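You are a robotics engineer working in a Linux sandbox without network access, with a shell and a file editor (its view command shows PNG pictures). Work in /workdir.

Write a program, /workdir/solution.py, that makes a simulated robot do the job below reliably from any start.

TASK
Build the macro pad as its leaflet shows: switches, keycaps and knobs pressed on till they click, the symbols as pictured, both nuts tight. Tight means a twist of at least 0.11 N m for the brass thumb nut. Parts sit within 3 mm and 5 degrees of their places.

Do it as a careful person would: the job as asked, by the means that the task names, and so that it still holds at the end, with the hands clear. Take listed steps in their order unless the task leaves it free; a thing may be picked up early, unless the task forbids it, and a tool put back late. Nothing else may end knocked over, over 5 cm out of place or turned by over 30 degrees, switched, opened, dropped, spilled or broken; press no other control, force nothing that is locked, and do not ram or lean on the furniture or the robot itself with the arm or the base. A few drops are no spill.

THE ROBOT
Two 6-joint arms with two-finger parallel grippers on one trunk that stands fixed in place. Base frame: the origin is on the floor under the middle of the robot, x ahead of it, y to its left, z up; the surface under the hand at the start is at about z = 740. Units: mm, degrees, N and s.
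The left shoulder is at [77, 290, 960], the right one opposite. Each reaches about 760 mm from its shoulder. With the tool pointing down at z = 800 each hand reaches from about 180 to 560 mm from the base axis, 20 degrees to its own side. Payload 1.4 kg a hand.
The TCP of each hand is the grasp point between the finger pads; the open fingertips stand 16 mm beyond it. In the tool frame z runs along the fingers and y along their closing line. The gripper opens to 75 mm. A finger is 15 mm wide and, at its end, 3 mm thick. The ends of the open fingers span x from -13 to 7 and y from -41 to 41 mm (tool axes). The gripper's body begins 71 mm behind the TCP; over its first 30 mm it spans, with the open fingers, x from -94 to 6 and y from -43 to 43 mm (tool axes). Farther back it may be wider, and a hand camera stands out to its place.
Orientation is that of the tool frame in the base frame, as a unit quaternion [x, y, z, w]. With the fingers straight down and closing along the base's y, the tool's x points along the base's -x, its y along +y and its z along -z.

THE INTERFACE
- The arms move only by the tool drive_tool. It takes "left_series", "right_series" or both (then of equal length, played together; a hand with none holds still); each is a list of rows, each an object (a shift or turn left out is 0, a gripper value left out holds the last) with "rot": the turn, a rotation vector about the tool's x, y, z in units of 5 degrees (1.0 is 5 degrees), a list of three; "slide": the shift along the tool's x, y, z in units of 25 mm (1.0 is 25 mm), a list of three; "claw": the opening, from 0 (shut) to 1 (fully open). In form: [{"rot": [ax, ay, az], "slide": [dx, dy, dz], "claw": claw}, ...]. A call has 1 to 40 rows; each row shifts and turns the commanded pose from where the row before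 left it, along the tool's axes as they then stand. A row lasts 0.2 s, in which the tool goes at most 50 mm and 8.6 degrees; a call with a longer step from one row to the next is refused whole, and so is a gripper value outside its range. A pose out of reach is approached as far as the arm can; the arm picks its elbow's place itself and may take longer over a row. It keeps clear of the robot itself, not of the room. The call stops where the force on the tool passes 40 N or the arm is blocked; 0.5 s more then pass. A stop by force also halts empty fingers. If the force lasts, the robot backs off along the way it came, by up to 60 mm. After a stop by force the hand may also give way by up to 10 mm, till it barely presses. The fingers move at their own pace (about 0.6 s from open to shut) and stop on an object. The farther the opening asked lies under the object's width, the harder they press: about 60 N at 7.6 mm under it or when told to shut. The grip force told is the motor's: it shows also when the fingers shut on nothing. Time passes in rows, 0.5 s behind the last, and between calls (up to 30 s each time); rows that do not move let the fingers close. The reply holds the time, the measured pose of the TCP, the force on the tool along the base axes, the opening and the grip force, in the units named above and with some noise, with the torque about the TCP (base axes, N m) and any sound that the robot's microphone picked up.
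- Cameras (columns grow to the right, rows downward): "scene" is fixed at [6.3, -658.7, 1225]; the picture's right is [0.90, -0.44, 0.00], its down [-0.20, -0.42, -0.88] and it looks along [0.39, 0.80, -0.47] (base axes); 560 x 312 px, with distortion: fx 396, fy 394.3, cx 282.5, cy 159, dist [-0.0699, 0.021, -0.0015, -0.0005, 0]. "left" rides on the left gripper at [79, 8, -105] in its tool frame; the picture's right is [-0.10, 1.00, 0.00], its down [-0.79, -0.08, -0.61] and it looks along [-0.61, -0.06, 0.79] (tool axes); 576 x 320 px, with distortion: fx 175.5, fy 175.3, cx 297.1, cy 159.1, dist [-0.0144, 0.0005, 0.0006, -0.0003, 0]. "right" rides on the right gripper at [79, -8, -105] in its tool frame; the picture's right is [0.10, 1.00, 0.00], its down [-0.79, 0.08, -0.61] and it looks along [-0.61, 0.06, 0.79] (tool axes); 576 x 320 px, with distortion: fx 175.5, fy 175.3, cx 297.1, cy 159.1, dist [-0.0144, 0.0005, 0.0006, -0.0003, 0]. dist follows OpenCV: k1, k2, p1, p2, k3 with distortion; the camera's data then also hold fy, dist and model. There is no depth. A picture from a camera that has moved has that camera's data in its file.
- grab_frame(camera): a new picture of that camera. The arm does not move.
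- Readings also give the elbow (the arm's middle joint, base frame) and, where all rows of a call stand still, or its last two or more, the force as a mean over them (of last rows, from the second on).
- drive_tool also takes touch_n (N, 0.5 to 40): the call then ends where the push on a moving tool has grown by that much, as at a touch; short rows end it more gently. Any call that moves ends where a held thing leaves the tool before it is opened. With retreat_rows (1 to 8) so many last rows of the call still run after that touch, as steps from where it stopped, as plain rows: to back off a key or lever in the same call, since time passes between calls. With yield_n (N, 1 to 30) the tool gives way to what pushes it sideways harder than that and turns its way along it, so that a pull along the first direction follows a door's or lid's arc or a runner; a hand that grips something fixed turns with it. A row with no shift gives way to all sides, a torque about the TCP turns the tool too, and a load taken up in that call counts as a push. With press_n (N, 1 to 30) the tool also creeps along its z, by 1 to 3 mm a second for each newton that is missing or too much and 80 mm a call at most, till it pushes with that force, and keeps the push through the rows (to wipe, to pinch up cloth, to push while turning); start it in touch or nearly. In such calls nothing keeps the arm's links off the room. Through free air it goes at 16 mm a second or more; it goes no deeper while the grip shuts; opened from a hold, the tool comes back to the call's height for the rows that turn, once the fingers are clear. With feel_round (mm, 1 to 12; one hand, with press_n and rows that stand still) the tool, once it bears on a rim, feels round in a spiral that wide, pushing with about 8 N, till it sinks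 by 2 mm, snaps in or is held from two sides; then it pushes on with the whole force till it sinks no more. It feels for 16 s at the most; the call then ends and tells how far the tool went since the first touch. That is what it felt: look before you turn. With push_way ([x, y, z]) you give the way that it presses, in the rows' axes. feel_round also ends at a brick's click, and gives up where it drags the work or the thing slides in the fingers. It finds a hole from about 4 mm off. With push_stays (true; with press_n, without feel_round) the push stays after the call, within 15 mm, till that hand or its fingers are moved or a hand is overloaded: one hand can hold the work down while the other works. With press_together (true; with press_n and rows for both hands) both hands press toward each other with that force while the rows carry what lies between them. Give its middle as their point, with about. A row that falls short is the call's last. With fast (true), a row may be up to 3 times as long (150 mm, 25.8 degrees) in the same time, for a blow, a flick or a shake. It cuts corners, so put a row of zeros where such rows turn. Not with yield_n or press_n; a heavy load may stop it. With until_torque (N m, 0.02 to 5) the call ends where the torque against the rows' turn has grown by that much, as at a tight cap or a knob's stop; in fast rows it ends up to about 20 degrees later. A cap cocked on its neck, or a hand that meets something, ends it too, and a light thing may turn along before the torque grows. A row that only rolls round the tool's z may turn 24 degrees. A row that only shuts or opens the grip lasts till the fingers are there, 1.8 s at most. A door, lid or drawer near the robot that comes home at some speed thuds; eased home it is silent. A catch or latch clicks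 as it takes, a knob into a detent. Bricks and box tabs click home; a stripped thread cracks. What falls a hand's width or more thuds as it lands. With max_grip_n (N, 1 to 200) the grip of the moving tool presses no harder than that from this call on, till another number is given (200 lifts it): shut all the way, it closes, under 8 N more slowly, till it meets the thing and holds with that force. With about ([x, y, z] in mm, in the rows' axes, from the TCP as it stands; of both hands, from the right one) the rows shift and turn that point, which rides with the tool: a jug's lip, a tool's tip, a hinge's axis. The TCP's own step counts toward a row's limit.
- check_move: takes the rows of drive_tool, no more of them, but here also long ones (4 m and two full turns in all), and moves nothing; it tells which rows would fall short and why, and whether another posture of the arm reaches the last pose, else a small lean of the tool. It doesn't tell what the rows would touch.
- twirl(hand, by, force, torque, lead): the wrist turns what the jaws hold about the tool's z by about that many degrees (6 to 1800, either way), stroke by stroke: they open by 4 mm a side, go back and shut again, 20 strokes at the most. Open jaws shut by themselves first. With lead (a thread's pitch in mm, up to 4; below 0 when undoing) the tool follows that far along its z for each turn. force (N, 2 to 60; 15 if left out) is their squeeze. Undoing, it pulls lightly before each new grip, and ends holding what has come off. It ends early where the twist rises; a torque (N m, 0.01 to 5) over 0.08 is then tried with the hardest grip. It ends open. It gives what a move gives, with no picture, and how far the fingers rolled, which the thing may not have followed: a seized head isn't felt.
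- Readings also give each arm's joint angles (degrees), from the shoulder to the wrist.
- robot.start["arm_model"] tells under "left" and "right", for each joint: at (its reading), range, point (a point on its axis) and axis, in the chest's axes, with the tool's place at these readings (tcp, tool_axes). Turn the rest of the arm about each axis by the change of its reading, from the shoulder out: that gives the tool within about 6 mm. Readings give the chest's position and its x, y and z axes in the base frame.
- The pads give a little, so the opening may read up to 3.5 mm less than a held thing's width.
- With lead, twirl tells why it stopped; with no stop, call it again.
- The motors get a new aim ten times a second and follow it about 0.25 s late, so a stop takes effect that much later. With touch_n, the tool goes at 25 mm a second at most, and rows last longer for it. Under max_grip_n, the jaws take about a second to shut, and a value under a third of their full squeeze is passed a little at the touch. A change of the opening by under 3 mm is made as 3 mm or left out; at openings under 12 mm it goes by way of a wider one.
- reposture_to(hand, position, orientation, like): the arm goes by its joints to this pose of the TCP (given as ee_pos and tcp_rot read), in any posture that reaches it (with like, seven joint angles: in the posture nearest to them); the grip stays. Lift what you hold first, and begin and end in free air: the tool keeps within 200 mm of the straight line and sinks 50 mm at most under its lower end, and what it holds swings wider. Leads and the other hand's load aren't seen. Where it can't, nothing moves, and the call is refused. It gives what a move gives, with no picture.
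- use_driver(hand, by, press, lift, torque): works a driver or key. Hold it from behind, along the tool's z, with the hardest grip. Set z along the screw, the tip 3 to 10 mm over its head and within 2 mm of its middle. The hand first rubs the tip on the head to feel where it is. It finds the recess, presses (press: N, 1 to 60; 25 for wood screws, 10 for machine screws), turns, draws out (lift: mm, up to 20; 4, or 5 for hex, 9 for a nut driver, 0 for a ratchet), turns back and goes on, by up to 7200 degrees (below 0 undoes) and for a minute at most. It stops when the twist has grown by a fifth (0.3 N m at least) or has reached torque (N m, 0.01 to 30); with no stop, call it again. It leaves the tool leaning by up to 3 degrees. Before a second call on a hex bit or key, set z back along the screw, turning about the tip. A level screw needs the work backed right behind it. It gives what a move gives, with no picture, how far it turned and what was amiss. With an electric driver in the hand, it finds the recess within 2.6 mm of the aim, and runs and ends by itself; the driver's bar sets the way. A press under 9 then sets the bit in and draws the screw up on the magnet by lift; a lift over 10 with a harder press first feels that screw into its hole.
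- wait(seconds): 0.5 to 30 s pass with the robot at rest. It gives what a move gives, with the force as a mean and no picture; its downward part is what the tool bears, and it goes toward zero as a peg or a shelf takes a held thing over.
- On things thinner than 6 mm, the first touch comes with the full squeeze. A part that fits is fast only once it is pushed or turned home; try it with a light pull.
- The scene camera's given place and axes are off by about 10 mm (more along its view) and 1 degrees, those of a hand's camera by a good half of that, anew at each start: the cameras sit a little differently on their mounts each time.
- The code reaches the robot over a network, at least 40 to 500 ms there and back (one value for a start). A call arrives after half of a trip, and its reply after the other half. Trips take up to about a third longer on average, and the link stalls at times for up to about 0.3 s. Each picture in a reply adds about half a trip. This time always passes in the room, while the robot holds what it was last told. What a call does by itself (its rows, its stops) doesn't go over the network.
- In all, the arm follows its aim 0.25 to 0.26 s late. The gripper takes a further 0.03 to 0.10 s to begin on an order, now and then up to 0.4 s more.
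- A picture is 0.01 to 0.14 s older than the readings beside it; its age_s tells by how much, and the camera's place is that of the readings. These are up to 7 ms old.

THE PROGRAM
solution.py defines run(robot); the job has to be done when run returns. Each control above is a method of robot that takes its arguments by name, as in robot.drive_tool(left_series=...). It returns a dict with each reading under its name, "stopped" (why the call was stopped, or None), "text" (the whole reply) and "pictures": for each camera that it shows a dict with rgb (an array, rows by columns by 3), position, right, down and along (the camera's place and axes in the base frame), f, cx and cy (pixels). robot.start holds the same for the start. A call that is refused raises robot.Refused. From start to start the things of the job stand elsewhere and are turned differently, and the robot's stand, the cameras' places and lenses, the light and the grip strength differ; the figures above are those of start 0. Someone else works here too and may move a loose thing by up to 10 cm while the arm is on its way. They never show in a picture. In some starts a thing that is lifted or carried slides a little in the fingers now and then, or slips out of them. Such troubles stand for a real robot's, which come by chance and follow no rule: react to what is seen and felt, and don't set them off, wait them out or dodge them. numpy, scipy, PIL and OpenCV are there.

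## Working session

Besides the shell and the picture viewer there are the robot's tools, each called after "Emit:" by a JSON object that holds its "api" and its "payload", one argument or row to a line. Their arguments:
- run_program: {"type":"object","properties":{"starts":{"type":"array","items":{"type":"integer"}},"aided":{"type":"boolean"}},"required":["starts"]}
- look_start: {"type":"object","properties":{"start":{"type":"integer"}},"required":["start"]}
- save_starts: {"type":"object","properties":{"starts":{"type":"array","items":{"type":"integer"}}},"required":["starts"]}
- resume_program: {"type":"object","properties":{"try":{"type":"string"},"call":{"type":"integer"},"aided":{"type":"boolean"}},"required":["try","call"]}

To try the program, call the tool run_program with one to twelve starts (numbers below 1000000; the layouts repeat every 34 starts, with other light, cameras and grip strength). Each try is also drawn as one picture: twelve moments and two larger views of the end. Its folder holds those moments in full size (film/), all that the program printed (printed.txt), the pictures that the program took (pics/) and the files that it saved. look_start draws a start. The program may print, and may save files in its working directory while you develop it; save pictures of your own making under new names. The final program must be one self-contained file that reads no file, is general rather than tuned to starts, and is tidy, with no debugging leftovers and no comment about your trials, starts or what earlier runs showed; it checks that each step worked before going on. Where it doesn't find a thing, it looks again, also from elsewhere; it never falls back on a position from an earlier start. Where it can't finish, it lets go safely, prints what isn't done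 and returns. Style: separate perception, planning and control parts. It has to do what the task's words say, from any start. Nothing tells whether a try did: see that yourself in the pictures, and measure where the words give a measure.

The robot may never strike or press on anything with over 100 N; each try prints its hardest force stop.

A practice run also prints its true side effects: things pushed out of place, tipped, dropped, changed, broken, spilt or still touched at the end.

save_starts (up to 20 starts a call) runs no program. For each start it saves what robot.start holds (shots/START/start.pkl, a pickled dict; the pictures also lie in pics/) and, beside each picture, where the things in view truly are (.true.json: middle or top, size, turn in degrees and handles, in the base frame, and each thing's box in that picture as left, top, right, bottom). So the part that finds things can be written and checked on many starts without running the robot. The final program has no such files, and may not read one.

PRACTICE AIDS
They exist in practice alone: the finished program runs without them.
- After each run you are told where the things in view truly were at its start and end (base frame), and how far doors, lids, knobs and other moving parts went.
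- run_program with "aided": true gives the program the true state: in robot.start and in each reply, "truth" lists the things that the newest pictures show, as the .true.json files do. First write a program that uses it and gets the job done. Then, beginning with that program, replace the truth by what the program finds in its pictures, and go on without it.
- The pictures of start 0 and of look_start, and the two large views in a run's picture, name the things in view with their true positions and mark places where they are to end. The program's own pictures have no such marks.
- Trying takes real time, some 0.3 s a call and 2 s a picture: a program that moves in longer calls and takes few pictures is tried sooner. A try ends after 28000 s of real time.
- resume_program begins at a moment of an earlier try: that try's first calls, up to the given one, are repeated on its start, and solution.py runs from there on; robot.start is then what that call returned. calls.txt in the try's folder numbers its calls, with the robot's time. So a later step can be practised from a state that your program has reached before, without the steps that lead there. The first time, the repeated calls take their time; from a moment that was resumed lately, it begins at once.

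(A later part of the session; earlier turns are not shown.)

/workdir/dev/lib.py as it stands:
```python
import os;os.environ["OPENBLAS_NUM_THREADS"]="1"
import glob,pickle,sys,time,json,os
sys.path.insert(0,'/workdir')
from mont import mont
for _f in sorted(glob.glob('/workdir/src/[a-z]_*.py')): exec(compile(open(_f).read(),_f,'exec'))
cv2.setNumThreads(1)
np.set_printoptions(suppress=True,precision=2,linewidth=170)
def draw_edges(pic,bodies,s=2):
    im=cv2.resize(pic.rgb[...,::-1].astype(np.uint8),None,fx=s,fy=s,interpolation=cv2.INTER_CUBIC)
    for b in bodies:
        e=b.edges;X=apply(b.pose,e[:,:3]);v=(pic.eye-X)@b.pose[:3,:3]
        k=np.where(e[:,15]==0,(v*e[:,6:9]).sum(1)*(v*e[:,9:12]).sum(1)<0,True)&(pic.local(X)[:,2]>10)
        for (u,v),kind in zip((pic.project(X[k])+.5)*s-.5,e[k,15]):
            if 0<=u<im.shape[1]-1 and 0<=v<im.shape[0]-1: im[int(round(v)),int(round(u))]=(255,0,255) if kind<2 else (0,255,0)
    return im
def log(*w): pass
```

Emit:
{"api": "run_program", "payload": {
  "starts": [2,9,12,13,14,16,17,110],
  "aided": true
}}

```text
start 2: the program ran to its end; ended at 3377 s after 1560 calls; force stops 0; side effects: none; picture: runs/045_start2/film.png
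truly, at the start (base frame, mm): wooden top frame middle [365.0, -120.0, 765.0], turned -90.0 degrees; key switch middle [554.0, 155.0, 748.0], turned 178.0 degrees; key switch middle [415.0, 42.0, 760.0], turned 57.0 degrees; key switch middle [598.0, -158.0, 748.0], turned -117.0 degrees; key switch middle [363.0, 57.0, 760.0], turned -73.0 degrees; key switch middle [408.0, 177.0, 760.0], turned 150.0 degrees; brass thumb nut middle [287.0, -194.0, 747.0], turned 84.0 degrees; brass thumb nut middle [586.0, 70.0, 747.0], turned -65.0 degrees; white keycap middle [265.0, -101.0, 746.0], turned -113.0 degrees; green keycap middle [427.0, -308.0, 758.0], turned -116.0 degrees; red keycap middle [628.0, -379.0, 746.0], turned 160.0 degrees; blue keycap middle [481.0, -447.0, 746.0], turned 39.0 degrees; yellow keycap middle [282.0, -420.0, 746.0], turned -120.0 degrees; encoder knob middle [295.0, -281.0, 751.0], turned -88.0 degrees; encoder knob middle [447.0, -350.0, 760.0], turned -11.0 degrees; macro pad board middle [425.0, -120.0, 751.0], turned -90.0 degrees
truly, at the end (base frame, mm): wooden top frame middle [457.0, -121.0, 775.0], turned -89.0 degrees; brass thumb nut middle [455.0, -2.0, 785.0], turned -4.0 degrees; brass thumb nut middle [459.0, -238.0, 785.0], turned -106.0 degrees; white keycap middle [455.0, -38.0, 785.0], turned -88.0 degrees; green keycap middle [456.0, -57.0, 785.0], turned -90.0 degrees; red keycap middle [456.0, -76.0, 785.0], turned -88.0 degrees; blue keycap middle [456.0, -96.0, 785.0], turned -89.0 degrees; yellow keycap middle [457.0, -115.0, 785.0], turned -88.0 degrees; encoder knob middle [458.0, -194.0, 787.0], turned 100.0 degrees; encoder knob middle [457.0, -154.0, 787.0], turned 20.0 degrees; macro pad board middle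 [425.0, -120.0, 751.0], turned -90.0 degrees; macro pad case middle [457.0, -120.0, 770.0], turned -89.0 degrees
trying again: the case is not where it was
trying again: the case is not where it was
trying again: the nut is not in its seat
trying again: the blue keycap is not in its seat
trying again: the blue keycap is not in its seat
trying again: the knob faces another way than it seemed to
failed [] left 0 calls 1560

start 9: the program ran to its end; ended at 2209 s after 1092 calls; force stops 0; side effects: none; picture: runs/045_start9/film.png
truly, at the start (base frame, mm): wooden top frame middle [365.0, -20.0, 765.0], turned -90.0 degrees; key switch middle [284.0, 183.0, 748.0], turned 160.0 degrees; key switch middle [520.0, 246.0, 760.0], turned -153.0 degrees; key switch middle [596.0, 159.0, 748.0], turned 148.0 degrees; key switch middle [431.0, 302.0, 748.0], turned -105.0 degrees; key switch middle [467.0, 275.0, 760.0], turned 94.0 degrees; brass thumb nut middle [262.0, -133.0, 747.0], turned 2.0 degrees; brass thumb nut middle [452.0, 341.0, 747.0], turned 5.0 degrees; white keycap middle [263.0, -11.0, 746.0], turned -66.0 degrees; green keycap middle [573.0, -35.0, 746.0], turned -81.0 degrees; red keycap middle [398.0, -277.0, 758.0], turned 174.0 degrees; blue keycap middle [437.0, -317.0, 758.0], turned 165.0 degrees; yellow keycap middle [537.0, -274.0, 758.0], turned 149.0 degrees; encoder knob middle [283.0, -158.0, 751.0], turned -82.0 degrees; encoder knob middle [565.0, -348.0, 748.0], turned -14.0 degrees; macro pad board middle [425.0, -20.0, 751.0], turned -90.0 degrees
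truly, at the end (base frame, mm): wooden top frame middle [448.0, -21.0, 775.0], turned -91.0 degrees; key switch middle [448.0, 4.0, 774.0], turned 179.0 degrees; key switch middle [449.0, 23.0, 774.0], turned 179.0 degrees; brass thumb nut middle [446.0, -139.0, 785.0], turned -25.0 degrees; brass thumb nut middle [450.0, 97.0, 785.0], turned -57.0 degrees; white keycap middle [449.0, 61.0, 785.0], turned -92.0 degrees; green keycap middle [449.0, 42.0, 785.0], turned -90.0 degrees; red keycap middle [449.0, 23.0, 785.0], turned -91.0 degrees; blue keycap middle [448.0, 4.0, 785.0], turned -91.0 degrees; yellow keycap middle [448.0, -15.0, 785.0], turned -90.0 degrees; encoder knob middle [447.0, -95.0, 787.0], turned 100.0 degrees; encoder knob middle [448.0, -55.0, 787.0], turned 30.0 degrees
trying again: the case is not where it was
trying again: the switch is not where it was
trying again: the switch is not where it was
trying again: the switch is not where it was
trying again: the knob faces another way than it seemed to
failed [] left 0 calls 1092

start 12: the program ran to its end; ended at 2326 s after 1235 calls; force stops 0; side effects: none; picture: runs/045_start12/film.png
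truly, at the start (base frame, mm): wooden top frame middle [315.0, 30.0, 765.0], turned -90.0 degrees; key switch middle [381.0, 105.0, 760.0], turned -178.0 degrees; key switch middle [345.0, 360.0, 748.0], turned -25.0 degrees; key switch middle [266.0, 244.0, 760.0], turned -174.0 degrees; key switch middle [536.0, 157.0, 747.0], turned 142.0 degrees; key switch middle [558.0, 97.0, 748.0], turned -72.0 degrees; brass thumb nut middle [262.0, 314.0, 759.0], turned -62.0 degrees; brass thumb nut middle [383.0, 368.0, 747.0], turned 146.0 degrees; white keycap middle [330.0, -134.0, 758.0], turned 105.0 degrees; green keycap middle [280.0, -131.0, 758.0], turned 149.0 degrees; red keycap middle [390.0, -257.0, 758.0], turned -139.0 degrees; blue keycap middle [265.0, -229.0, 758.0], turned 165.0 degrees; yellow keycap middle [264.0, -185.0, 758.0], turned 66.0 degrees; encoder knob middle [228.0, 104.0, 748.0], turned 124.0 degrees; encoder knob middle [329.0, -226.0, 760.0], turned 59.0 degrees; macro pad board middle [375.0, 30.0, 751.0], turned -90.0 degrees
truly, at the end (base frame, mm): wooden top frame middle [434.0, 29.0, 775.0], turned -90.0 degrees; brass thumb nut middle [434.0, -88.0, 785.0], turned -87.0 degrees; brass thumb nut middle [435.0, 148.0, 785.0], turned 85.0 degrees; white keycap middle [435.0, 112.0, 785.0], turned -90.0 degrees; green keycap middle [435.0, 93.0, 785.0], turned -90.0 degrees; red keycap middle [435.0, 74.0, 785.0], turned -90.0 degrees; blue keycap middle [435.0, 54.0, 785.0], turned -90.0 degrees; yellow keycap middle [435.0, 35.0, 785.0], turned -90.0 degrees; encoder knob middle [434.0, -44.0, 787.0], turned 64.0 degrees; encoder knob middle [435.0, -4.0, 787.0], turned 89.0 degrees
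trying again: the fingers do not get round the blue keycap
trying again: the blue keycap is not in its seat
failed [] left 0 calls 1235

start 13: the program ran to its end; ended at 3060 s after 1337 calls; force stops 0; side effects: none; picture: runs/045_start13/film.png
truly, at the start (base frame, mm): wooden top frame middle [365.0, 30.0, 765.0], turned -90.0 degrees; key switch middle [388.0, 362.0, 748.0], turned 78.0 degrees; key switch middle [599.0, 205.0, 748.0], turned 121.0 degrees; key switch middle [376.0, 382.0, 748.0], turned 86.0 degrees; key switch middle [548.0, 357.0, 748.0], turned -125.0 degrees; key switch middle [483.0, 290.0, 760.0], turned -153.0 degrees; brass thumb nut middle [579.0, 79.0, 747.0], turned 54.0 degrees; brass thumb nut middle [423.0, 347.0, 747.0], turned 25.0 degrees; white keycap middle [590.0, 7.0, 746.0], turned -19.0 degrees; green keycap middle [298.0, 2.0, 754.0], turned -64.0 degrees; red keycap middle [264.0, -232.0, 746.0], turned -111.0 degrees; blue keycap middle [485.0, -243.0, 758.0], turned -167.0 degrees; yellow keycap middle [576.0, -254.0, 746.0], turned -156.0 degrees; encoder knob middle [475.0, -168.0, 760.0], turned -151.0 degrees; encoder knob middle [352.0, -268.0, 760.0], turned 8.0 degrees; macro pad board middle [425.0, 30.0, 751.0], turned -90.0 degrees
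truly, at the end (base frame, mm): wooden top frame middle [450.0, 34.0, 775.0], turned -92.0 degrees; brass thumb nut middle [447.0, -84.0, 785.0], turned 3.0 degrees; brass thumb nut middle [454.0, 151.0, 785.0], turned -42.0 degrees; white keycap middle [453.0, 116.0, 785.0], turned -92.0 degrees; green keycap middle [452.0, 96.0, 785.0], turned -92.0 degrees; red keycap middle [452.0, 77.0, 785.0], turned -92.0 degrees; blue keycap middle [451.0, 58.0, 785.0], turned -91.0 degrees; yellow keycap middle [450.0, 39.0, 785.0], turned -91.0 degrees; encoder knob middle [449.0, -1.0, 787.0], turned -123.0 degrees; encoder knob middle [448.0, -41.0, 787.0], turned 51.0 degrees
trying again: the green keycap is not where it was
trying again: the fingers do not get round the white keycap
failed [] left 0 calls 1337

start 14: the program ran to its end; ended at 2205 s after 1115 calls; force stops 0; side effects: none; picture: runs/045_start14/film.png
truly, at the start (base frame, mm): wooden top frame middle [365.0, -70.0, 765.0], turned -90.0 degrees; key switch middle [379.0, 220.0, 760.0], turned 135.0 degrees; key switch middle [402.0, 132.0, 760.0], turned -1.0 degrees; key switch middle [560.0, 81.0, 748.0], turned 82.0 degrees; key switch middle [562.0, -82.0, 748.0], turned 160.0 degrees; key switch middle [532.0, 179.0, 760.0], turned 139.0 degrees; brass thumb nut middle [269.0, 144.0, 747.0], turned -156.0 degrees; brass thumb nut middle [587.0, 37.0, 747.0], turned 84.0 degrees; white keycap middle [261.0, 68.0, 746.0], turned -147.0 degrees; green keycap middle [266.0, -213.0, 746.0], turned 170.0 degrees; red keycap middle [380.0, -307.0, 758.0], turned -73.0 degrees; blue keycap middle [561.0, -314.0, 746.0], turned 97.0 degrees; yellow keycap middle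 [610.0, -330.0, 746.0], turned 79.0 degrees; encoder knob middle [566.0, -33.0, 751.0], turned -48.0 degrees; encoder knob middle [275.0, -300.0, 748.0], turned -58.0 degrees; macro pad board middle [425.0, -70.0, 751.0], turned -90.0 degrees
truly, at the end (base frame, mm): wooden top frame middle [453.0, -71.0, 775.0], turned -89.0 degrees; key switch middle [453.0, -27.0, 774.0], turned 91.0 degrees; key switch middle [452.0, -8.0, 774.0], turned 2.0 degrees; key switch middle [452.0, 11.0, 774.0], turned 2.0 degrees; brass thumb nut middle [451.0, 47.0, 785.0], turned 125.0 degrees; brass thumb nut middle [456.0, -189.0, 785.0], turned -38.0 degrees; white keycap middle [452.0, 11.0, 785.0], turned -89.0 degrees; green keycap middle [452.0, -8.0, 785.0], turned -88.0 degrees; red keycap middle [453.0, -27.0, 785.0], turned -89.0 degrees; blue keycap middle [453.0, -46.0, 785.0], turned -89.0 degrees; yellow keycap middle [454.0, -65.0, 785.0], turned -88.0 degrees; encoder knob middle [455.0, -145.0, 787.0], turned -42.0 degrees; encoder knob middle [454.0, -105.0, 787.0], turned -20.0 degrees
failed [] left 0 calls 1115

start 16: the program ran to its end; ended at 3081 s after 1492 calls; force stops 0; side effects: none; picture: runs/045_start16/film.png
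truly, at the start (base frame, mm): wooden top frame middle [365.0, -70.0, 765.0], turned -90.0 degrees; key switch middle [314.0, 204.0, 760.0], turned -49.0 degrees; key switch middle [596.0, 118.0, 748.0], turned 157.0 degrees; key switch middle [505.0, 304.0, 748.0], turned -49.0 degrees; key switch middle [323.0, 155.0, 760.0], turned 11.0 degrees; key switch middle [286.0, -100.0, 747.0], turned 85.0 degrees; brass thumb nut middle [516.0, 87.0, 759.0], turned -80.0 degrees; brass thumb nut middle [417.0, 207.0, 759.0], turned -173.0 degrees; white keycap middle [583.0, -211.0, 746.0], turned -84.0 degrees; green keycap middle [390.0, -226.0, 758.0], turned 0.0 degrees; red keycap middle [572.0, -272.0, 746.0], turned 107.0 degrees; blue keycap middle [598.0, -335.0, 746.0], turned 12.0 degrees; yellow keycap middle [522.0, -430.0, 746.0], turned -157.0 degrees; encoder knob middle [502.0, -270.0, 760.0], turned 37.0 degrees; encoder knob middle [442.0, -389.0, 748.0], turned 107.0 degrees; macro pad board middle [425.0, -70.0, 751.0], turned -90.0 degrees
truly, at the end (base frame, mm): wooden top frame middle [445.0, -71.0, 775.0], turned -86.0 degrees; key switch middle [439.0, 12.0, 774.0], turned -86.0 degrees; key switch middle [443.0, -45.0, 774.0], turned 94.0 degrees; key switch middle [442.0, -26.0, 774.0], turned -86.0 degrees; key switch middle [441.0, -7.0, 774.0], turned 4.0 degrees; key switch middle [348.0, 118.0, 760.0], turned 66.0 degrees; brass thumb nut middle [454.0, -188.0, 785.0], turned 174.0 degrees; brass thumb nut middle [437.0, 47.0, 785.0], turned 145.0 degrees; white keycap middle [439.0, 12.0, 785.0], turned -87.0 degrees; green keycap middle [441.0, -7.0, 785.0], turned -86.0 degrees; red keycap middle [442.0, -26.0, 785.0], turned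 -86.0 degrees; blue keycap middle [443.0, -45.0, 785.0], turned -86.0 degrees; yellow keycap middle [445.0, -64.0, 785.0], turned -86.0 degrees; encoder knob middle [448.0, -104.0, 787.0], turned 56.0 degrees; encoder knob middle [451.0, -144.0, 787.0], turned 156.0 degrees
trying again: the case is not where it was
trying again: the case is not where it was
trying again: the case is not where it was
trying again: the case is not where it was
trying again: the case is not where it was
trying again: the case is not where it was
trying again: the case is not where it was
trying again: the case is not where it was
trying again: the case is not where it was
trying again: the case is not where it was
trying again: the case is not where it was
trying again: the case is not where it was
trying again: the case is not where it was
trying again: the white keycap is not where it was
trying again: the white keycap is not where it was
trying again: the white keycap is not where it was
trying again: the white keycap is not where it was
trying again: the white keycap is not where it was
trying again: the white keycap does not go in
trying again: the white keycap is not where it was
trying again: the fingers do not get round the blue keycap
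failed ['switch 5'] left 0 calls 1492

start 17: the program ran to its end; ended at 2506 s after 1326 calls; force stops 0; side effects: none; picture: runs/045_start17/film.png
truly, at the start (base frame, mm): wooden top frame middle [315.0, -20.0, 765.0], turned -90.0 degrees; key switch middle [321.0, 143.0, 760.0], turned -29.0 degrees; key switch middle [215.0, -26.0, 747.0], turned -136.0 degrees; key switch middle [261.0, 160.0, 760.0], turned 163.0 degrees; key switch middle [223.0, 87.0, 748.0], turned -51.0 degrees; key switch middle [294.0, 313.0, 747.0], turned -35.0 degrees; brass thumb nut middle [507.0, 267.0, 747.0], turned -6.0 degrees; brass thumb nut middle [381.0, 291.0, 747.0], turned -120.0 degrees; white keycap middle [492.0, -193.0, 758.0], turned -105.0 degrees; green keycap middle [556.0, 0.0, 746.0], turned 64.0 degrees; red keycap middle [212.0, -268.0, 746.0], turned 146.0 degrees; blue keycap middle [492.0, -347.0, 746.0], turned 3.0 degrees; yellow keycap middle [441.0, -278.0, 758.0], turned 85.0 degrees; encoder knob middle [531.0, -105.0, 748.0], turned -177.0 degrees; encoder knob middle [490.0, -264.0, 760.0], turned 141.0 degrees; macro pad board middle [375.0, -20.0, 751.0], turned -90.0 degrees
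truly, at the end (base frame, mm): wooden top frame middle [433.0, -21.0, 775.0], turned -91.0 degrees; key switch middle [434.0, 43.0, 774.0], turned -91.0 degrees; key switch middle [433.0, -14.0, 774.0], turned 90.0 degrees; key switch middle [434.0, 62.0, 774.0], turned -2.0 degrees; key switch middle [433.0, 5.0, 774.0], turned 90.0 degrees; brass thumb nut middle [432.0, -138.0, 785.0], turned -118.0 degrees; brass thumb nut middle [434.0, 98.0, 785.0], turned 7.0 degrees; white keycap middle [434.0, 62.0, 785.0], turned -90.0 degrees; green keycap middle [434.0, 43.0, 785.0], turned -91.0 degrees; red keycap middle [433.0, 24.0, 785.0], turned -91.0 degrees; blue keycap middle [433.0, 5.0, 785.0], turned -91.0 degrees; yellow keycap middle [433.0, -14.0, 785.0], turned -91.0 degrees; encoder knob middle [433.0, -54.0, 787.0], turned -163.0 degrees; encoder knob middle [432.0, -94.0, 787.0], turned 172.0 degrees
failed [] left 0 calls 1326

start 110: the program ran to its end; ended at 2889 s after 1405 calls; force stops 1, the hardest at 40 N; side effects: none; picture: runs/045_start110/film.png
truly, at the start (base frame, mm): wooden top frame middle [365.0, -70.0, 765.0], turned -90.0 degrees; key switch middle [313.0, 168.0, 760.0], turned 35.0 degrees; key switch middle [581.0, 245.0, 748.0], turned -59.0 degrees; key switch middle [307.0, 216.0, 760.0], turned 109.0 degrees; key switch middle [288.0, 49.0, 748.0], turned -21.0 degrees; key switch middle [557.0, 8.0, 748.0], turned 7.0 degrees; brass thumb nut middle [418.0, 264.0, 747.0], turned -155.0 degrees; brass thumb nut middle [583.0, 138.0, 747.0], turned -56.0 degrees; white keycap middle [392.0, -280.0, 758.0], turned 144.0 degrees; green keycap middle [597.0, -99.0, 746.0], turned 15.0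 degrees; red keycap middle [552.0, -349.0, 754.0], turned -115.0 degrees; blue keycap middle [297.0, -399.0, 746.0], turned -67.0 degrees; yellow keycap middle [474.0, -323.0, 758.0], turned -22.0 degrees; encoder knob middle [284.0, -32.0, 751.0], turned 100.0 degrees; encoder knob middle [524.0, -416.0, 748.0], turned -21.0 degrees; macro pad board middle [425.0, -70.0, 751.0], turned -90.0 degrees
truly, at the end (base frame, mm): wooden top frame middle [455.0, -68.0, 775.0], turned -92.0 degrees; key switch middle [458.0, 15.0, 774.0], turned -3.0 degrees; key switch middle [456.0, -42.0, 774.0], turned -92.0 degrees; key switch middle [458.0, -4.0, 774.0], turned 88.0 degrees; key switch middle [457.0, -23.0, 774.0], turned -2.0 degrees; key switch middle [456.0, -61.0, 774.0], turned -92.0 degrees; brass thumb nut middle [460.0, 51.0, 785.0], turned 160.0 degrees; brass thumb nut middle [451.0, -185.0, 785.0], turned -68.0 degrees; white keycap middle [458.0, 15.0, 785.0], turned -94.0 degrees; green keycap middle [458.0, -4.0, 785.0], turned -93.0 degrees; red keycap middle [457.0, -23.0, 785.0], turned -92.0 degrees; blue keycap middle [456.0, -42.0, 785.0], turned -93.0 degrees; yellow keycap middle [456.0, -61.0, 785.0], turned -92.0 degrees; encoder knob middle [453.0, -141.0, 787.0], turned 172.0 degrees; encoder knob middle [454.0, -101.0, 787.0], turned 37.0 degrees
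trying again: the case is not where it was
trying again: the red keycap is not where it was
trying again: the right arm was stopped: stopped in row 16 (right hand): the force on the tool passed its limit at 40 N (the readings are from after the stop); the commanded pose is now the measured one
trying again: the knob is not where it was
failed [] left 0 calls 1405
```

```bash
cd /workdir; f=runs/045_start16/log.txt; n=$(grep -n "DONE switch 4" $f | cut -d: -f1); sed -n "$((n-22)),$((n+62))p" $f | cut -c1-190
```

```text
298    held 260 0.00 0.00 0.00 
298 gauge [-15.0 0.0] [-0.18 -0.37 -0.00] 5.60 [2.5 0.0 15.4] #298 <sw [-5 42 28] y-87 t0> case[13.0 -0.4]3.2
302 locate 1 ((111 113) (38 95) (155 186)) [-0.0 0.1 -0.3][0.0 -0.0 0.0] 
302 peck [0.00 0.00] [0.6 -0.2 -2.5] 2.00 0 #302 <sw [11 43 26] y-87 t0> case[13.0 -0.3]3.1
303 reply heard: snap 
304 locate 1 ((107 109) (37 97) (153 185)) [0.3 0.5 0.3][-0.1 -0.0 0.0] 
304    held 27.6 0.00 0.00 0.00 
304 pressed 1 6.04 0.00 #304 <sw [11 43 22] y-87 t0> case[12.9 -0.3]3.1
306 DONE switch 3 clock 711 real 645 cpu 100
306 plan fit switch [170.6 188.6 -4.0]y68t0 (left y-22 l30 o24 sq1 c0.0) 3.30 -90.0 
308 hover 630 630 628 0.81 [170.8 188.3 -4.0]y69t0 [170.7 188.4 -3.9]y69t0 #308 <sw [171 188 -4] y157 t0>
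315 closed 14.4 14.5 [-0.1 0.2 0.0][-0.0 -0.1 -1.2] [5.0 0.0 14.7] wanted [5.0 0.0 14.7] <sw [171 188 -4] y157 t0> case[12.9 -0.3]3.1
317    held 496 -0.31 0.00 0.00 
319    held 198 0.16 0.00 0.00 
324    held 154 0.23 0.00 0.00 
324 gauge [-15.0 0.0] [0.7 -1.9 0.2] 4.30 [4.4 0.0 15.2] #324 <sw [-3 21 28] y93 t0> case[12.9 -0.3]3.2
326    held 146 0.00 0.00 0.00 
326 gauge [-15.0 0.0] [-0.7 0.8 -0.0] 4.80 [4.4 0.0 15.1] #326 <sw [-4 24 28] y94 t0> case[13.0 -0.2]3.2
330 peck [0.00 0.00] [0.4 0.0 -2.3] 1.00 0 #330 <sw [12 24 26] y94 t1> case[12.9 -0.3]3.2
331 reply heard: snap 
332    held -179 0.00 0.00 0.00 
332 pressed 1 5.83 0.00 #332 <sw [11 25 22] y93 t0> case[12.8 -0.3]3.2
334 DONE switch 4 clock 756 real 686 cpu 103
334 plan move switch [-138.8 -30.2 -4.3]y-96t102 (left y-6 l0 o25 sq1 c0.0) [-94.2 206.6 18.9]y-105t155 
336 hover 329 336 318 0.61 [-138.8 -29.8 -4.3]y-96t102 [-139.8 -29.1 -3.8]y-95t97 #336 <sw [-139 -30 -5] y85 t105>
350 closed 14.4 14.5 [-0.3 -0.5 0.6][0.0 0.0 -0.5] [0.3 0.0 12.3] wanted [1.5 0.0 13.0] <sw [-139 -30 -5] y85 t105> case[12.7 0.2]3.2
352    held 317 0.79 0.00 0.00 
354    held 604 0.06 0.00 0.00 
359 put [-95.3 201.0 7.8]y-15t77 [-0.5 -0.5 -0.1][-0.1 0.2 0.0] <sw [-96 200 13] y165 t80> case[12.9 0.2]3.1
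367 inspect [-95.3 201.0 7.8] 3 724 switch [-95.2 200.9 8.0]y-17t77 (#363 #365 #367) <sw [-96 201 8] y165 t79>
367 spots 
367 plan move switch [-95.2 200.9 8.0]y-17t77 (right y73 l45 o25 sq1 c0.2) [-91.2 195.2 19.8]y135t155 
370 hover 231 206 227 26.2 [-95.5 200.2 8.1]y-15t77 [-95.4 195.8 7.1]y150t107 #370 <sw [-96 201 8] y165 t79>
390 closed 14.8 14.5 [-0.9 0.2 0.2][0.1 0.0 0.4] [0.5 0.0 13.0] wanted [1.5 0.0 13.0] <sw [-96 201 8] y165 t79> case[12.9 0.2]3.2
392    held 462 -0.20 0.00 -0.00 
394    held 449 -0.57 0.00 -0.00 
403 put [-96.4 199.5 9.9]y-135t7 [1.1 -0.3 -1.2][0.1 -0.2 -0.1] <sw [-96 199 12] y46 t9> case[12.9 0.2]3.2
411 inspect [-96.4 199.5 9.9] 3 1020 switch [-94.5 198.4 8.1]y46t0 (#407 #409 #411) <sw [-95 198 8] y45 t0>
411 spots 
411 plan fit switch [-94.5 198.4 8.1]y46t0 (right y-44 l0 o24 sq1 c0.0) 0.00 90.0 
413 hover 694 689 703 3.91 [-94.4 198.2 8.1]y46t0 [-93.9 197.8 6.8]y46t0 #413 <sw [-95 198 8] y45 t0>
417 locate 1 ((239 243) (4 5) (20 84)) [-0.1 0.1 -0.3][0.0 -0.0 -0.0] 
425 locate 1 ((234 238) (1 2) (15 67)) [-0.2 -0.0 -0.3][0.0 0.1 0.0] 
426 closed 14.4 14.5 [0.3 0.0 0.3][-0.1 -0.1 -0.3] [1.8 0.0 13.9] wanted [1.5 0.0 14.2] <sw [-95 198 8] y45 t0> case[12.9 0.2]3.2
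428    held 524 -1.18 0.00 0.00 
430 locate 1 ((105 105) (30 103) (128 173)) [0.5 0.6 0.2][0.1 0.1 0.1] 
430    held 248 0.01 0.00 0.00 
434 locate 1 ((94 96) (36 113) (117 150)) [0.2 0.8 -0.1][0.1 0.0 0.1] 
437 locate 1 ((89 92) (29 97) (99 146)) [0.2 -0.6 0.6][-0.1 0.0 -0.1] 
437    held 186 0.01 0.00 0.00 
437 gauge [-15.0 0.0] [0.1 1.3 0.2] 4.40 [0.7 0.0 13.5] #437 <sw [-3 6 28] y-177 t3> case[12.8 -0.1]3.2
439 locate 1 ((89 91) (26 96) (101 146)) [0.5 -0.8 -0.0][0.0 -0.0 -0.1] 
439    held 198 -0.03 0.00 0.00 
439 gauge [-15.0 0.0] [-0.4 -3.1 0.0] 5.30 [0.7 0.0 13.5] #439 <sw [-3 1 28] y-177 t3> case[12.8 -0.1]3.3
443 locate 1 ((94 96) (15 79) (116 161)) [-0.7 1.8 0.3][-0.0 -0.0 0.2] 
443 TROUBLE the case is not where it was 
446 TROUBLE the case is not where it was 
449 TROUBLE the case is not where it was 
452    held 550 0.02 0.00 0.00 
460 put [-70.9 201.1 8.6]y63t2 [-1.1 -1.1 -0.4][-0.4 0.1 -0.0] <sw [-72 200 13] y64 t5> case[12.7 -0.1]3.3
468 inspect [-70.9 201.1 8.0] 3 763 switch [-71.9 200.8 8.0]y63t0 (#464 #466 #468) <sw [-72 201 8] y64 t0>
468 spots 
468 plan fit switch [-71.9 200.8 8.0]y63t0 (right y153 l0 o25 sq1 c1.6) 3.21 90.0 
470 hover 839 834 854 2.34 [-71.9 200.8 8.0]y63t0 [-72.3 201.0 7.1]y64t0 #470 <sw [-72 201 8] y64 t0>
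500 closed 14.4 14.5 [-1.2 -0.6 0.5][-0.3 0.1 -1.1] [0.9 0.0 16.5] wanted [1.5 0.0 14.2] <sw [-73 200 8] y63 t0> case[12.8 -0.1]3.2
502    held 542 -1.77 0.00 -0.00 
504 locate 1 ((104 105) (32 102) (128 171)) [0.4 0.4 -0.1][0.1 0.1 0.2] 
504    held 252 0.00 0.00 -0.00 
507 locate 1 ((95 96) (38 112) (116 152)) [0.3 -0.2 -0.2][0.1 0.0 -0.1] 
510 locate 1 ((91 92) (26 93) (108 146)) [0.3 -0.6 -0.1][-0.1 0.0 -0.1] 
510    held 175 0.14 0.00 -0.00 
510 gauge [-15.0 0.0] [0.9 0.0 -2.3] 1.70 [0.7 -0.0 13.3] #510 <sw [-2 3 29] y3 t4> case[12.8 -0.1]3.2
512 locate 1 ((91 93) (28 92) (110 147)) [-0.3 0.1 0.3][0.0 0.1 0.1] 
512    held 177 0.00 0.00 -0.00 
512 gauge [-15.0 0.0] [0.8 -0.1 -0.1] 4.30 [0.8 -0.0 13.2] #512 <sw [-2 4 29] y3 t4> case[12.8 -0.2]3.3
516 locate 1 ((96 96) (16 81) (118 160)) [0.3 -0.0 0.4][0.1 -0.1 0.0] 
516 TROUBLE the case is not where it was 
519 TROUBLE the case is not where it was 
522 TROUBLE the case is not where it was 
525 TROUBLE the case is not where it was 
528 TROUBLE the case is not where it was 
531 TROUBLE the case is not where it was 
534 TROUBLE the case is not where it was 
537 TROUBLE the case is not where it was 
540 TROUBLE the case is not where it was 
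```

```bash
cd /workdir/dev; python rp.py 45 16 f 302 439 443 516; cd ..; for s in 2 9 110; do echo == $s; grep -B7 -A4 "TROUBLE the case" runs/045_start$s/log.txt | cut -c1-150; done
```

```text
== 2
540    held 100 0.00 0.00 0.00 
540 gauge [-15.0 0.0] [-0.22 -0.37 -0.08] 4.30 [1.4 0.0 14.0] #540 <sw [13 4 28] y-180 t2> case[29.0 -0.7]0.0
544 locate 1 ((105 107) (23 87) (151 192)) [0.3 -0.1 0.1][0.0 -0.0 -0.0] 
544 peck [0.00 0.00] [-1.3 0.0 -0.3] 3.10 0 #544 <sw [27 5 28] y-179 t1> case[28.9 -0.6]0.1
546 locate 1 ((104 107) (22 87) (149 191)) [-0.2 -0.3 0.1][-0.0 -0.0 -0.0] 
546 peck [0.00 0.00] [-2.4 -2.0 -0.4] 4.50 0 #546 <sw [26 3 28] y-180 t0> case[28.9 -0.6]0.1
548 locate 1 ((104 107) (17 88) (149 191)) [0.0 0.3 0.0][0.0 0.0 0.0] 
548 TROUBLE the case is not where it was 
551 TROUBLE the case is not where it was 
554    held 353 -0.16 0.00 0.00 
558 put [99.0 -173.6 8.6]y-45t1 [-2.9 -1.4 -0.5][-0.2 0.5 0.0] <sw [95 -175 13] y135 t1> case[29.2 -0.7]0.0
566 inspect [99.0 -173.6 8.0] 3 625 switch [98.5 -173.8 8.0]y45t0 (#562 #564 #566) <sw [98 -174 8] y135 t0>
566 spots 
== 9
158 pull 3.20 [-14.0 -2.0 0.0] [8.1 0.7 0.8] [14.0 2.0 -0.0][-0.0 0.0 0.0] 
159 pull 4.40 [-15.1 -2.9 0.0] [7.2 0.5 0.3] [15.2 2.9 -0.1][-0.2 0.4 0.1] 
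160 pull 4.40 [-21.0 -4.5 0.0] [4.2 0.7 -0.2] [21.0 4.5 -0.1][-0.1 -0.3 0.2] 
161 pull 4.40 [-28.2 -4.9 0.0] [5.9 -0.2 0.5] [28.1 4.9 -0.0][-0.2 -1.0 0.1] 
162 pull 4.40 [-32.1 -4.7 0.0] [7.2 -1.4 -0.7] [32.1 4.7 -0.1][-0.4 -0.7 0.2] 
163 pull 5.60 [-34.8 -4.5 0.0] [6.7 -2.1 0.3] [34.8 4.5 -0.2][-0.5 -0.5 0.3] 
164 pull 5.60 [-39.8 -2.7 0.0] [10.0 -3.1 -0.4] [39.8 2.8 -0.7][-0.5 -1.0 0.1] 
168 TROUBLE the case is not where it was 
175 DONE drawing the case nearer clock 488 real 460 cpu 85
175 plan fit switch [95.0 266.0 8.3]y28t0 (left y-62 l0 o24 sq1 c0.0) 0.00 -90.0 
178 hover 403 405 408 4.16 [95.0 266.0 8.3]y28t0 [95.1 265.5 7.5]y27t0 #178 <sw [95 266 8] y-153 t0>
189 closed 12.8 14.5 [-0.3 -0.2 -0.5][-0.0 0.1 -0.6] [1.6 0.0 14.5] wanted [1.5 0.0 14.2] <sw [95 266 8] y-153 t0> case[19.7 -1.0]-0.7
== 110
175 DONE finding the parts clock 611 real 554 cpu 139
175 plan drag 1 [22.0 -117.8 19.9] 0.00 right -75.0 0.00 
184 pull 3.20 [-1.7 -0.5 0.0] [8.1 0.8 0.6] [1.8 0.5 -0.1][-0.1 0.4 0.0] 
185 pull 3.20 [-6.4 -0.7 0.0] [2.0 0.1 0.6] [6.4 0.7 -0.2][-0.2 0.0 -0.1] 
186 pull 4.40 [-7.2 -1.4 0.0] [7.8 1.8 -0.5] [7.2 1.4 -0.3][-0.3 0.6 0.1] 
187 pull 4.40 [-23.7 0.5 0.0] [5.0 1.5 -0.1] [23.7 -0.5 -0.4][-0.5 -2.8 -0.2] 
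188 pull 4.40 [-34.1 0.4 0.0] [7.6 0.7 -0.3] [34.1 -0.4 -0.2][-0.8 -1.4 -0.0] 
192 TROUBLE the case is not where it was 
199 plan drag 0 [22.0 117.4 19.9] 0.07 left -120 0.00 
207 pull 3.20 [-2.3 -0.2 -0.0] [7.4 -3.0 0.1] [2.3 0.2 0.3][0.2 0.2 0.2] 
208 pull 4.40 [-2.3 1.1 -0.0] [10.4 -4.7 -0.2] [2.3 -1.1 0.0][0.5 0.5 -0.0] 
209 pull 4.40 [-6.8 1.8 0.0] [10.0 -4.2 -0.4] [6.8 -1.8 -0.2][0.4 0.1 -0.3] 
```

View /workdir/v/a.png

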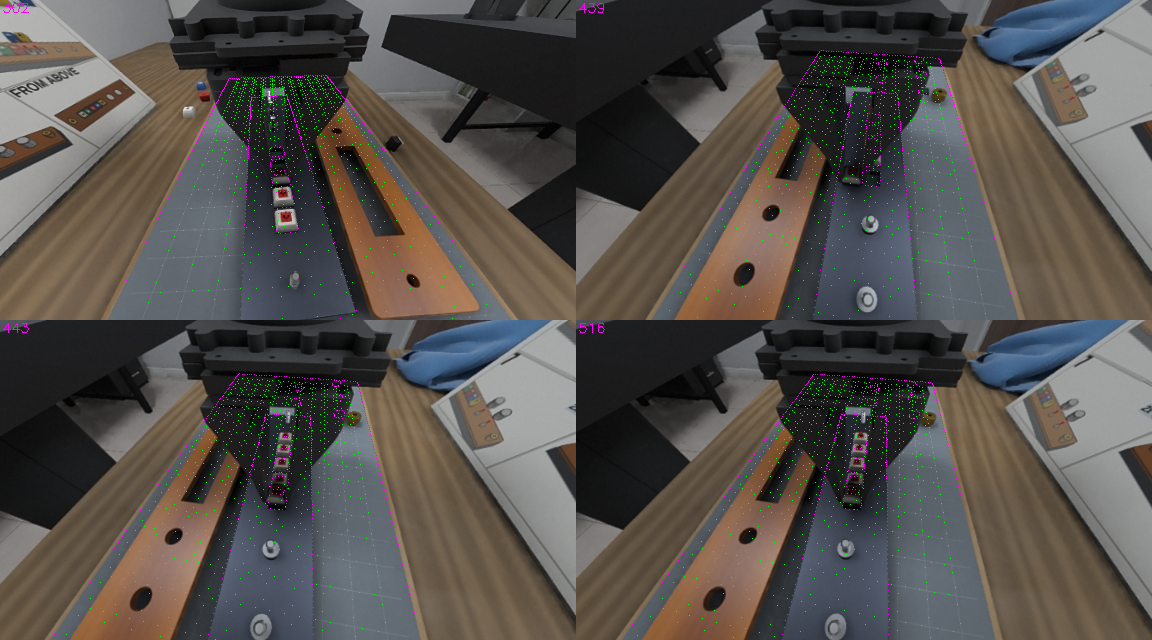

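```bash
cd /workdir; wc -l src/*.py; cat src/i_cell.py
```

```text
   193 src/a_geometry.py
   172 src/b_models.py
   358 src/c_tracking.py
   292 src/d_parts.py
   104 src/e_estimation.py
   154 src/f_survey.py
   393 src/g_planning.py
   266 src/h_arm.py
   129 src/i_cell.py
   202 src/j_scout.py
   291 src/k_skills.py
   194 src/l_large.py
   251 src/m_job.py
  2999 total


# =============================================================================
# Control: both arms and what is known of the room
# =============================================================================
def planar(shift, turn_deg):
    return spread((shift, shift, 0.01), (0.002, 0.002, turn_deg))


class Cell:
    """Takes pictures and keeps the poses of the hands, the case and the frame up to date."""

    def __init__(self, robot):
        self.robot = robot
        self.leaflet = Leaflet()
        self.arms = [Arm(robot, hand, self.leaflet) for hand in HANDS]
        self.parts, self.lights = [], {}
        self.framed = False
        self.board = Body(board_edges())
        self.case = Body(case_edges(), pose(p=(CASE_X, 0, CASE_HEIGHT)), planar(1, 0.4),
                         [box(np.eye(4), (*-PLATE, -CASE_HEIGHT), (*PLATE, 0))])
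        self.frame = Body(frame_edges(), pose(p=(FRAME_X, 0, RAIL_HEIGHT)), planar(1, 0.4), frame_boxes())

    def use(self, arm):
        """Makes room for one arm to work."""
        self.arms[1 - self.arms.index(arm)].park()
        arm.parked = False

    def loose(self, kind=None):
        return [part for part in self.parts if not part.seat and kind in (None, part.kind)]

    def count(self, kind):
        return sum(part.kind is kind for part in self.parts)

    def forget(self, part):
        self.parts = [other for other in self.parts if other is not part]

    def fixtures(self):
        """The board, then all else but the leaflet and the small parts, as boxes."""
        frame = slab(self.frame.pose, PLATE, -RAIL_HEIGHT, FRAME_HEIGHT)
        return board_boxes() + posts(self.case.pose) + self.case.solids()[:1] + [frame]

    def solids(self, but=None):
        """All that a hand could run into, the board first."""
        return ([(T, half, 0) for T, half in self.fixtures()] + [self.leaflet.solid]
                + [part.solid() for part in self.parts if part is not but])

    def floor(self, points):
        """The height on which a part would lie at these points."""
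        height = ground(points)
        level = np.concatenate([np.asarray(points, float)[..., :2], height[..., None]], -1)
        for body, top in ((self.case, 0), (self.frame, FRAME_HEIGHT)):
            over = inside(apply(inverse(body.pose), level), PLATE)
            height = np.where(over, np.maximum(height, body.pose[2, 3] + top), height)
        return height

    def snap(self, arm):
        reply = self.robot.grab_frame(camera=arm.hand)
        log("frame", arm, reply)
        return Picture(reply["pictures"][arm.hand])

    def mask(self, arm, picture):
        picture.pose = arm.model.mount
        for hull in hand_hulls(arm.opening):
            picture.hide(hull)

    def locate(self, arm, picture, widen=0.0, least=0.45):
        """Fits the camera's pose, and those of the case and the frame, to a picture. Tells whether they suit it."""
        predicted, covariance, H = arm.model.predict(arm.q, arm.lead)
        covariance = 2 * covariance + spread(0.5 + widen, 0.15 + widen / 4)
        bodies = [self.board, self.case] + [self.frame] * (not self.framed and arm.held is not self.frame)
        sigma = np.sqrt(np.diag(covariance) + np.diag(self.case.covariance) * (1, 1, 1, 0, 0, 0))
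        reach = np.clip(2.5 * picture.K[0, 0] * (sigma[:3].max() / max(predicted[2, 3], 100) + sigma[3:].max()), 4, 36)
        before, hidden = [body.pose for body in bodies], picture.hidden.copy()
        screens = [part.solid()[:2] for part in self.parts if part is not arm.held]
        if arm.held is self.frame:
            screens.append(box(arm.tool @ arm.hold, (*-PLATE - 1.5, 0), (*PLATE + 1.5, FRAME_HEIGHT)))
        elif arm.held:
            picture.pose = arm.model.mount
            picture.hide(apply(arm.hold, 1.1 * arm.held.kind.points))
        picture.pose = predicted
        fit = EdgeFit(picture, covariance, bodies, screens).run(reach)
        picture.hidden = hidden
        strays = [body for body in bodies[1:] if body.seen > 70 and body.found < 0.25 * body.seen]
        steady = [body for body in bodies if body not in strays]
        suits = sum(body.found for body in steady) > least * (sum(body.seen for body in steady) + 10)
        log("locate", suits, [(body.found, body.seen) for body in bodies], difference(predicted, picture.pose))
        for body, T in zip(bodies[1:], before[1:]):
            if suits and body in steady:
                body.covariance = fit.block(body) + planar(0.05, 0.02)
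                body.lost &= body.found < 40
            else:
                near = distance(picture.eye, (T, np.r_[PLATE, 0], 0)) < 200
                body.pose, body.lost = T, body.lost or suits and near
        if suits:
            arm.model.learn(H, difference(predicted, picture.pose), covariance, fit.block(picture))
        else:
            picture.pose = predicted
        self.follow_case()
        return suits

    def look(self, arm):
        picture = self.snap(arm)
        self.mask(arm, picture)
        picture.located = self.locate(arm, picture) or self.board.seen > 40 and self.locate(arm, picture, 5)
        picture.scenery = scenery(self.case.pose, self.frame.pose)
        picture.usual_light = self.lights.get(arm.hand, picture.usual_light)
        self.lights[arm.hand] = mat_colour(picture)
        return picture

    def follow_case(self):
        """What is on the case goes with it."""
        if self.framed:
            self.frame.pose = self.case.pose
        for part in self.parts:
            if part.seat:
                part.pose = part.seat.at(part.seat.home)

    def update_case(self):
        """The edges that the case shows, with what has been put on it."""
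        filled = [part.seat.y for part in self.parts if part.seat]
        self.case.edges = case_edges([i for i, y in enumerate(SOCKETS_Y) if y not in filled])
        if self.framed:
            self.case.edges = frame_edges(False)
            self.case.boxes = self.case.boxes[:1] + frame_boxes()
        self.follow_case()

    def doubt_case(self, shift):
        self.case.covariance = self.case.covariance + planar(shift, shift / 2)
```

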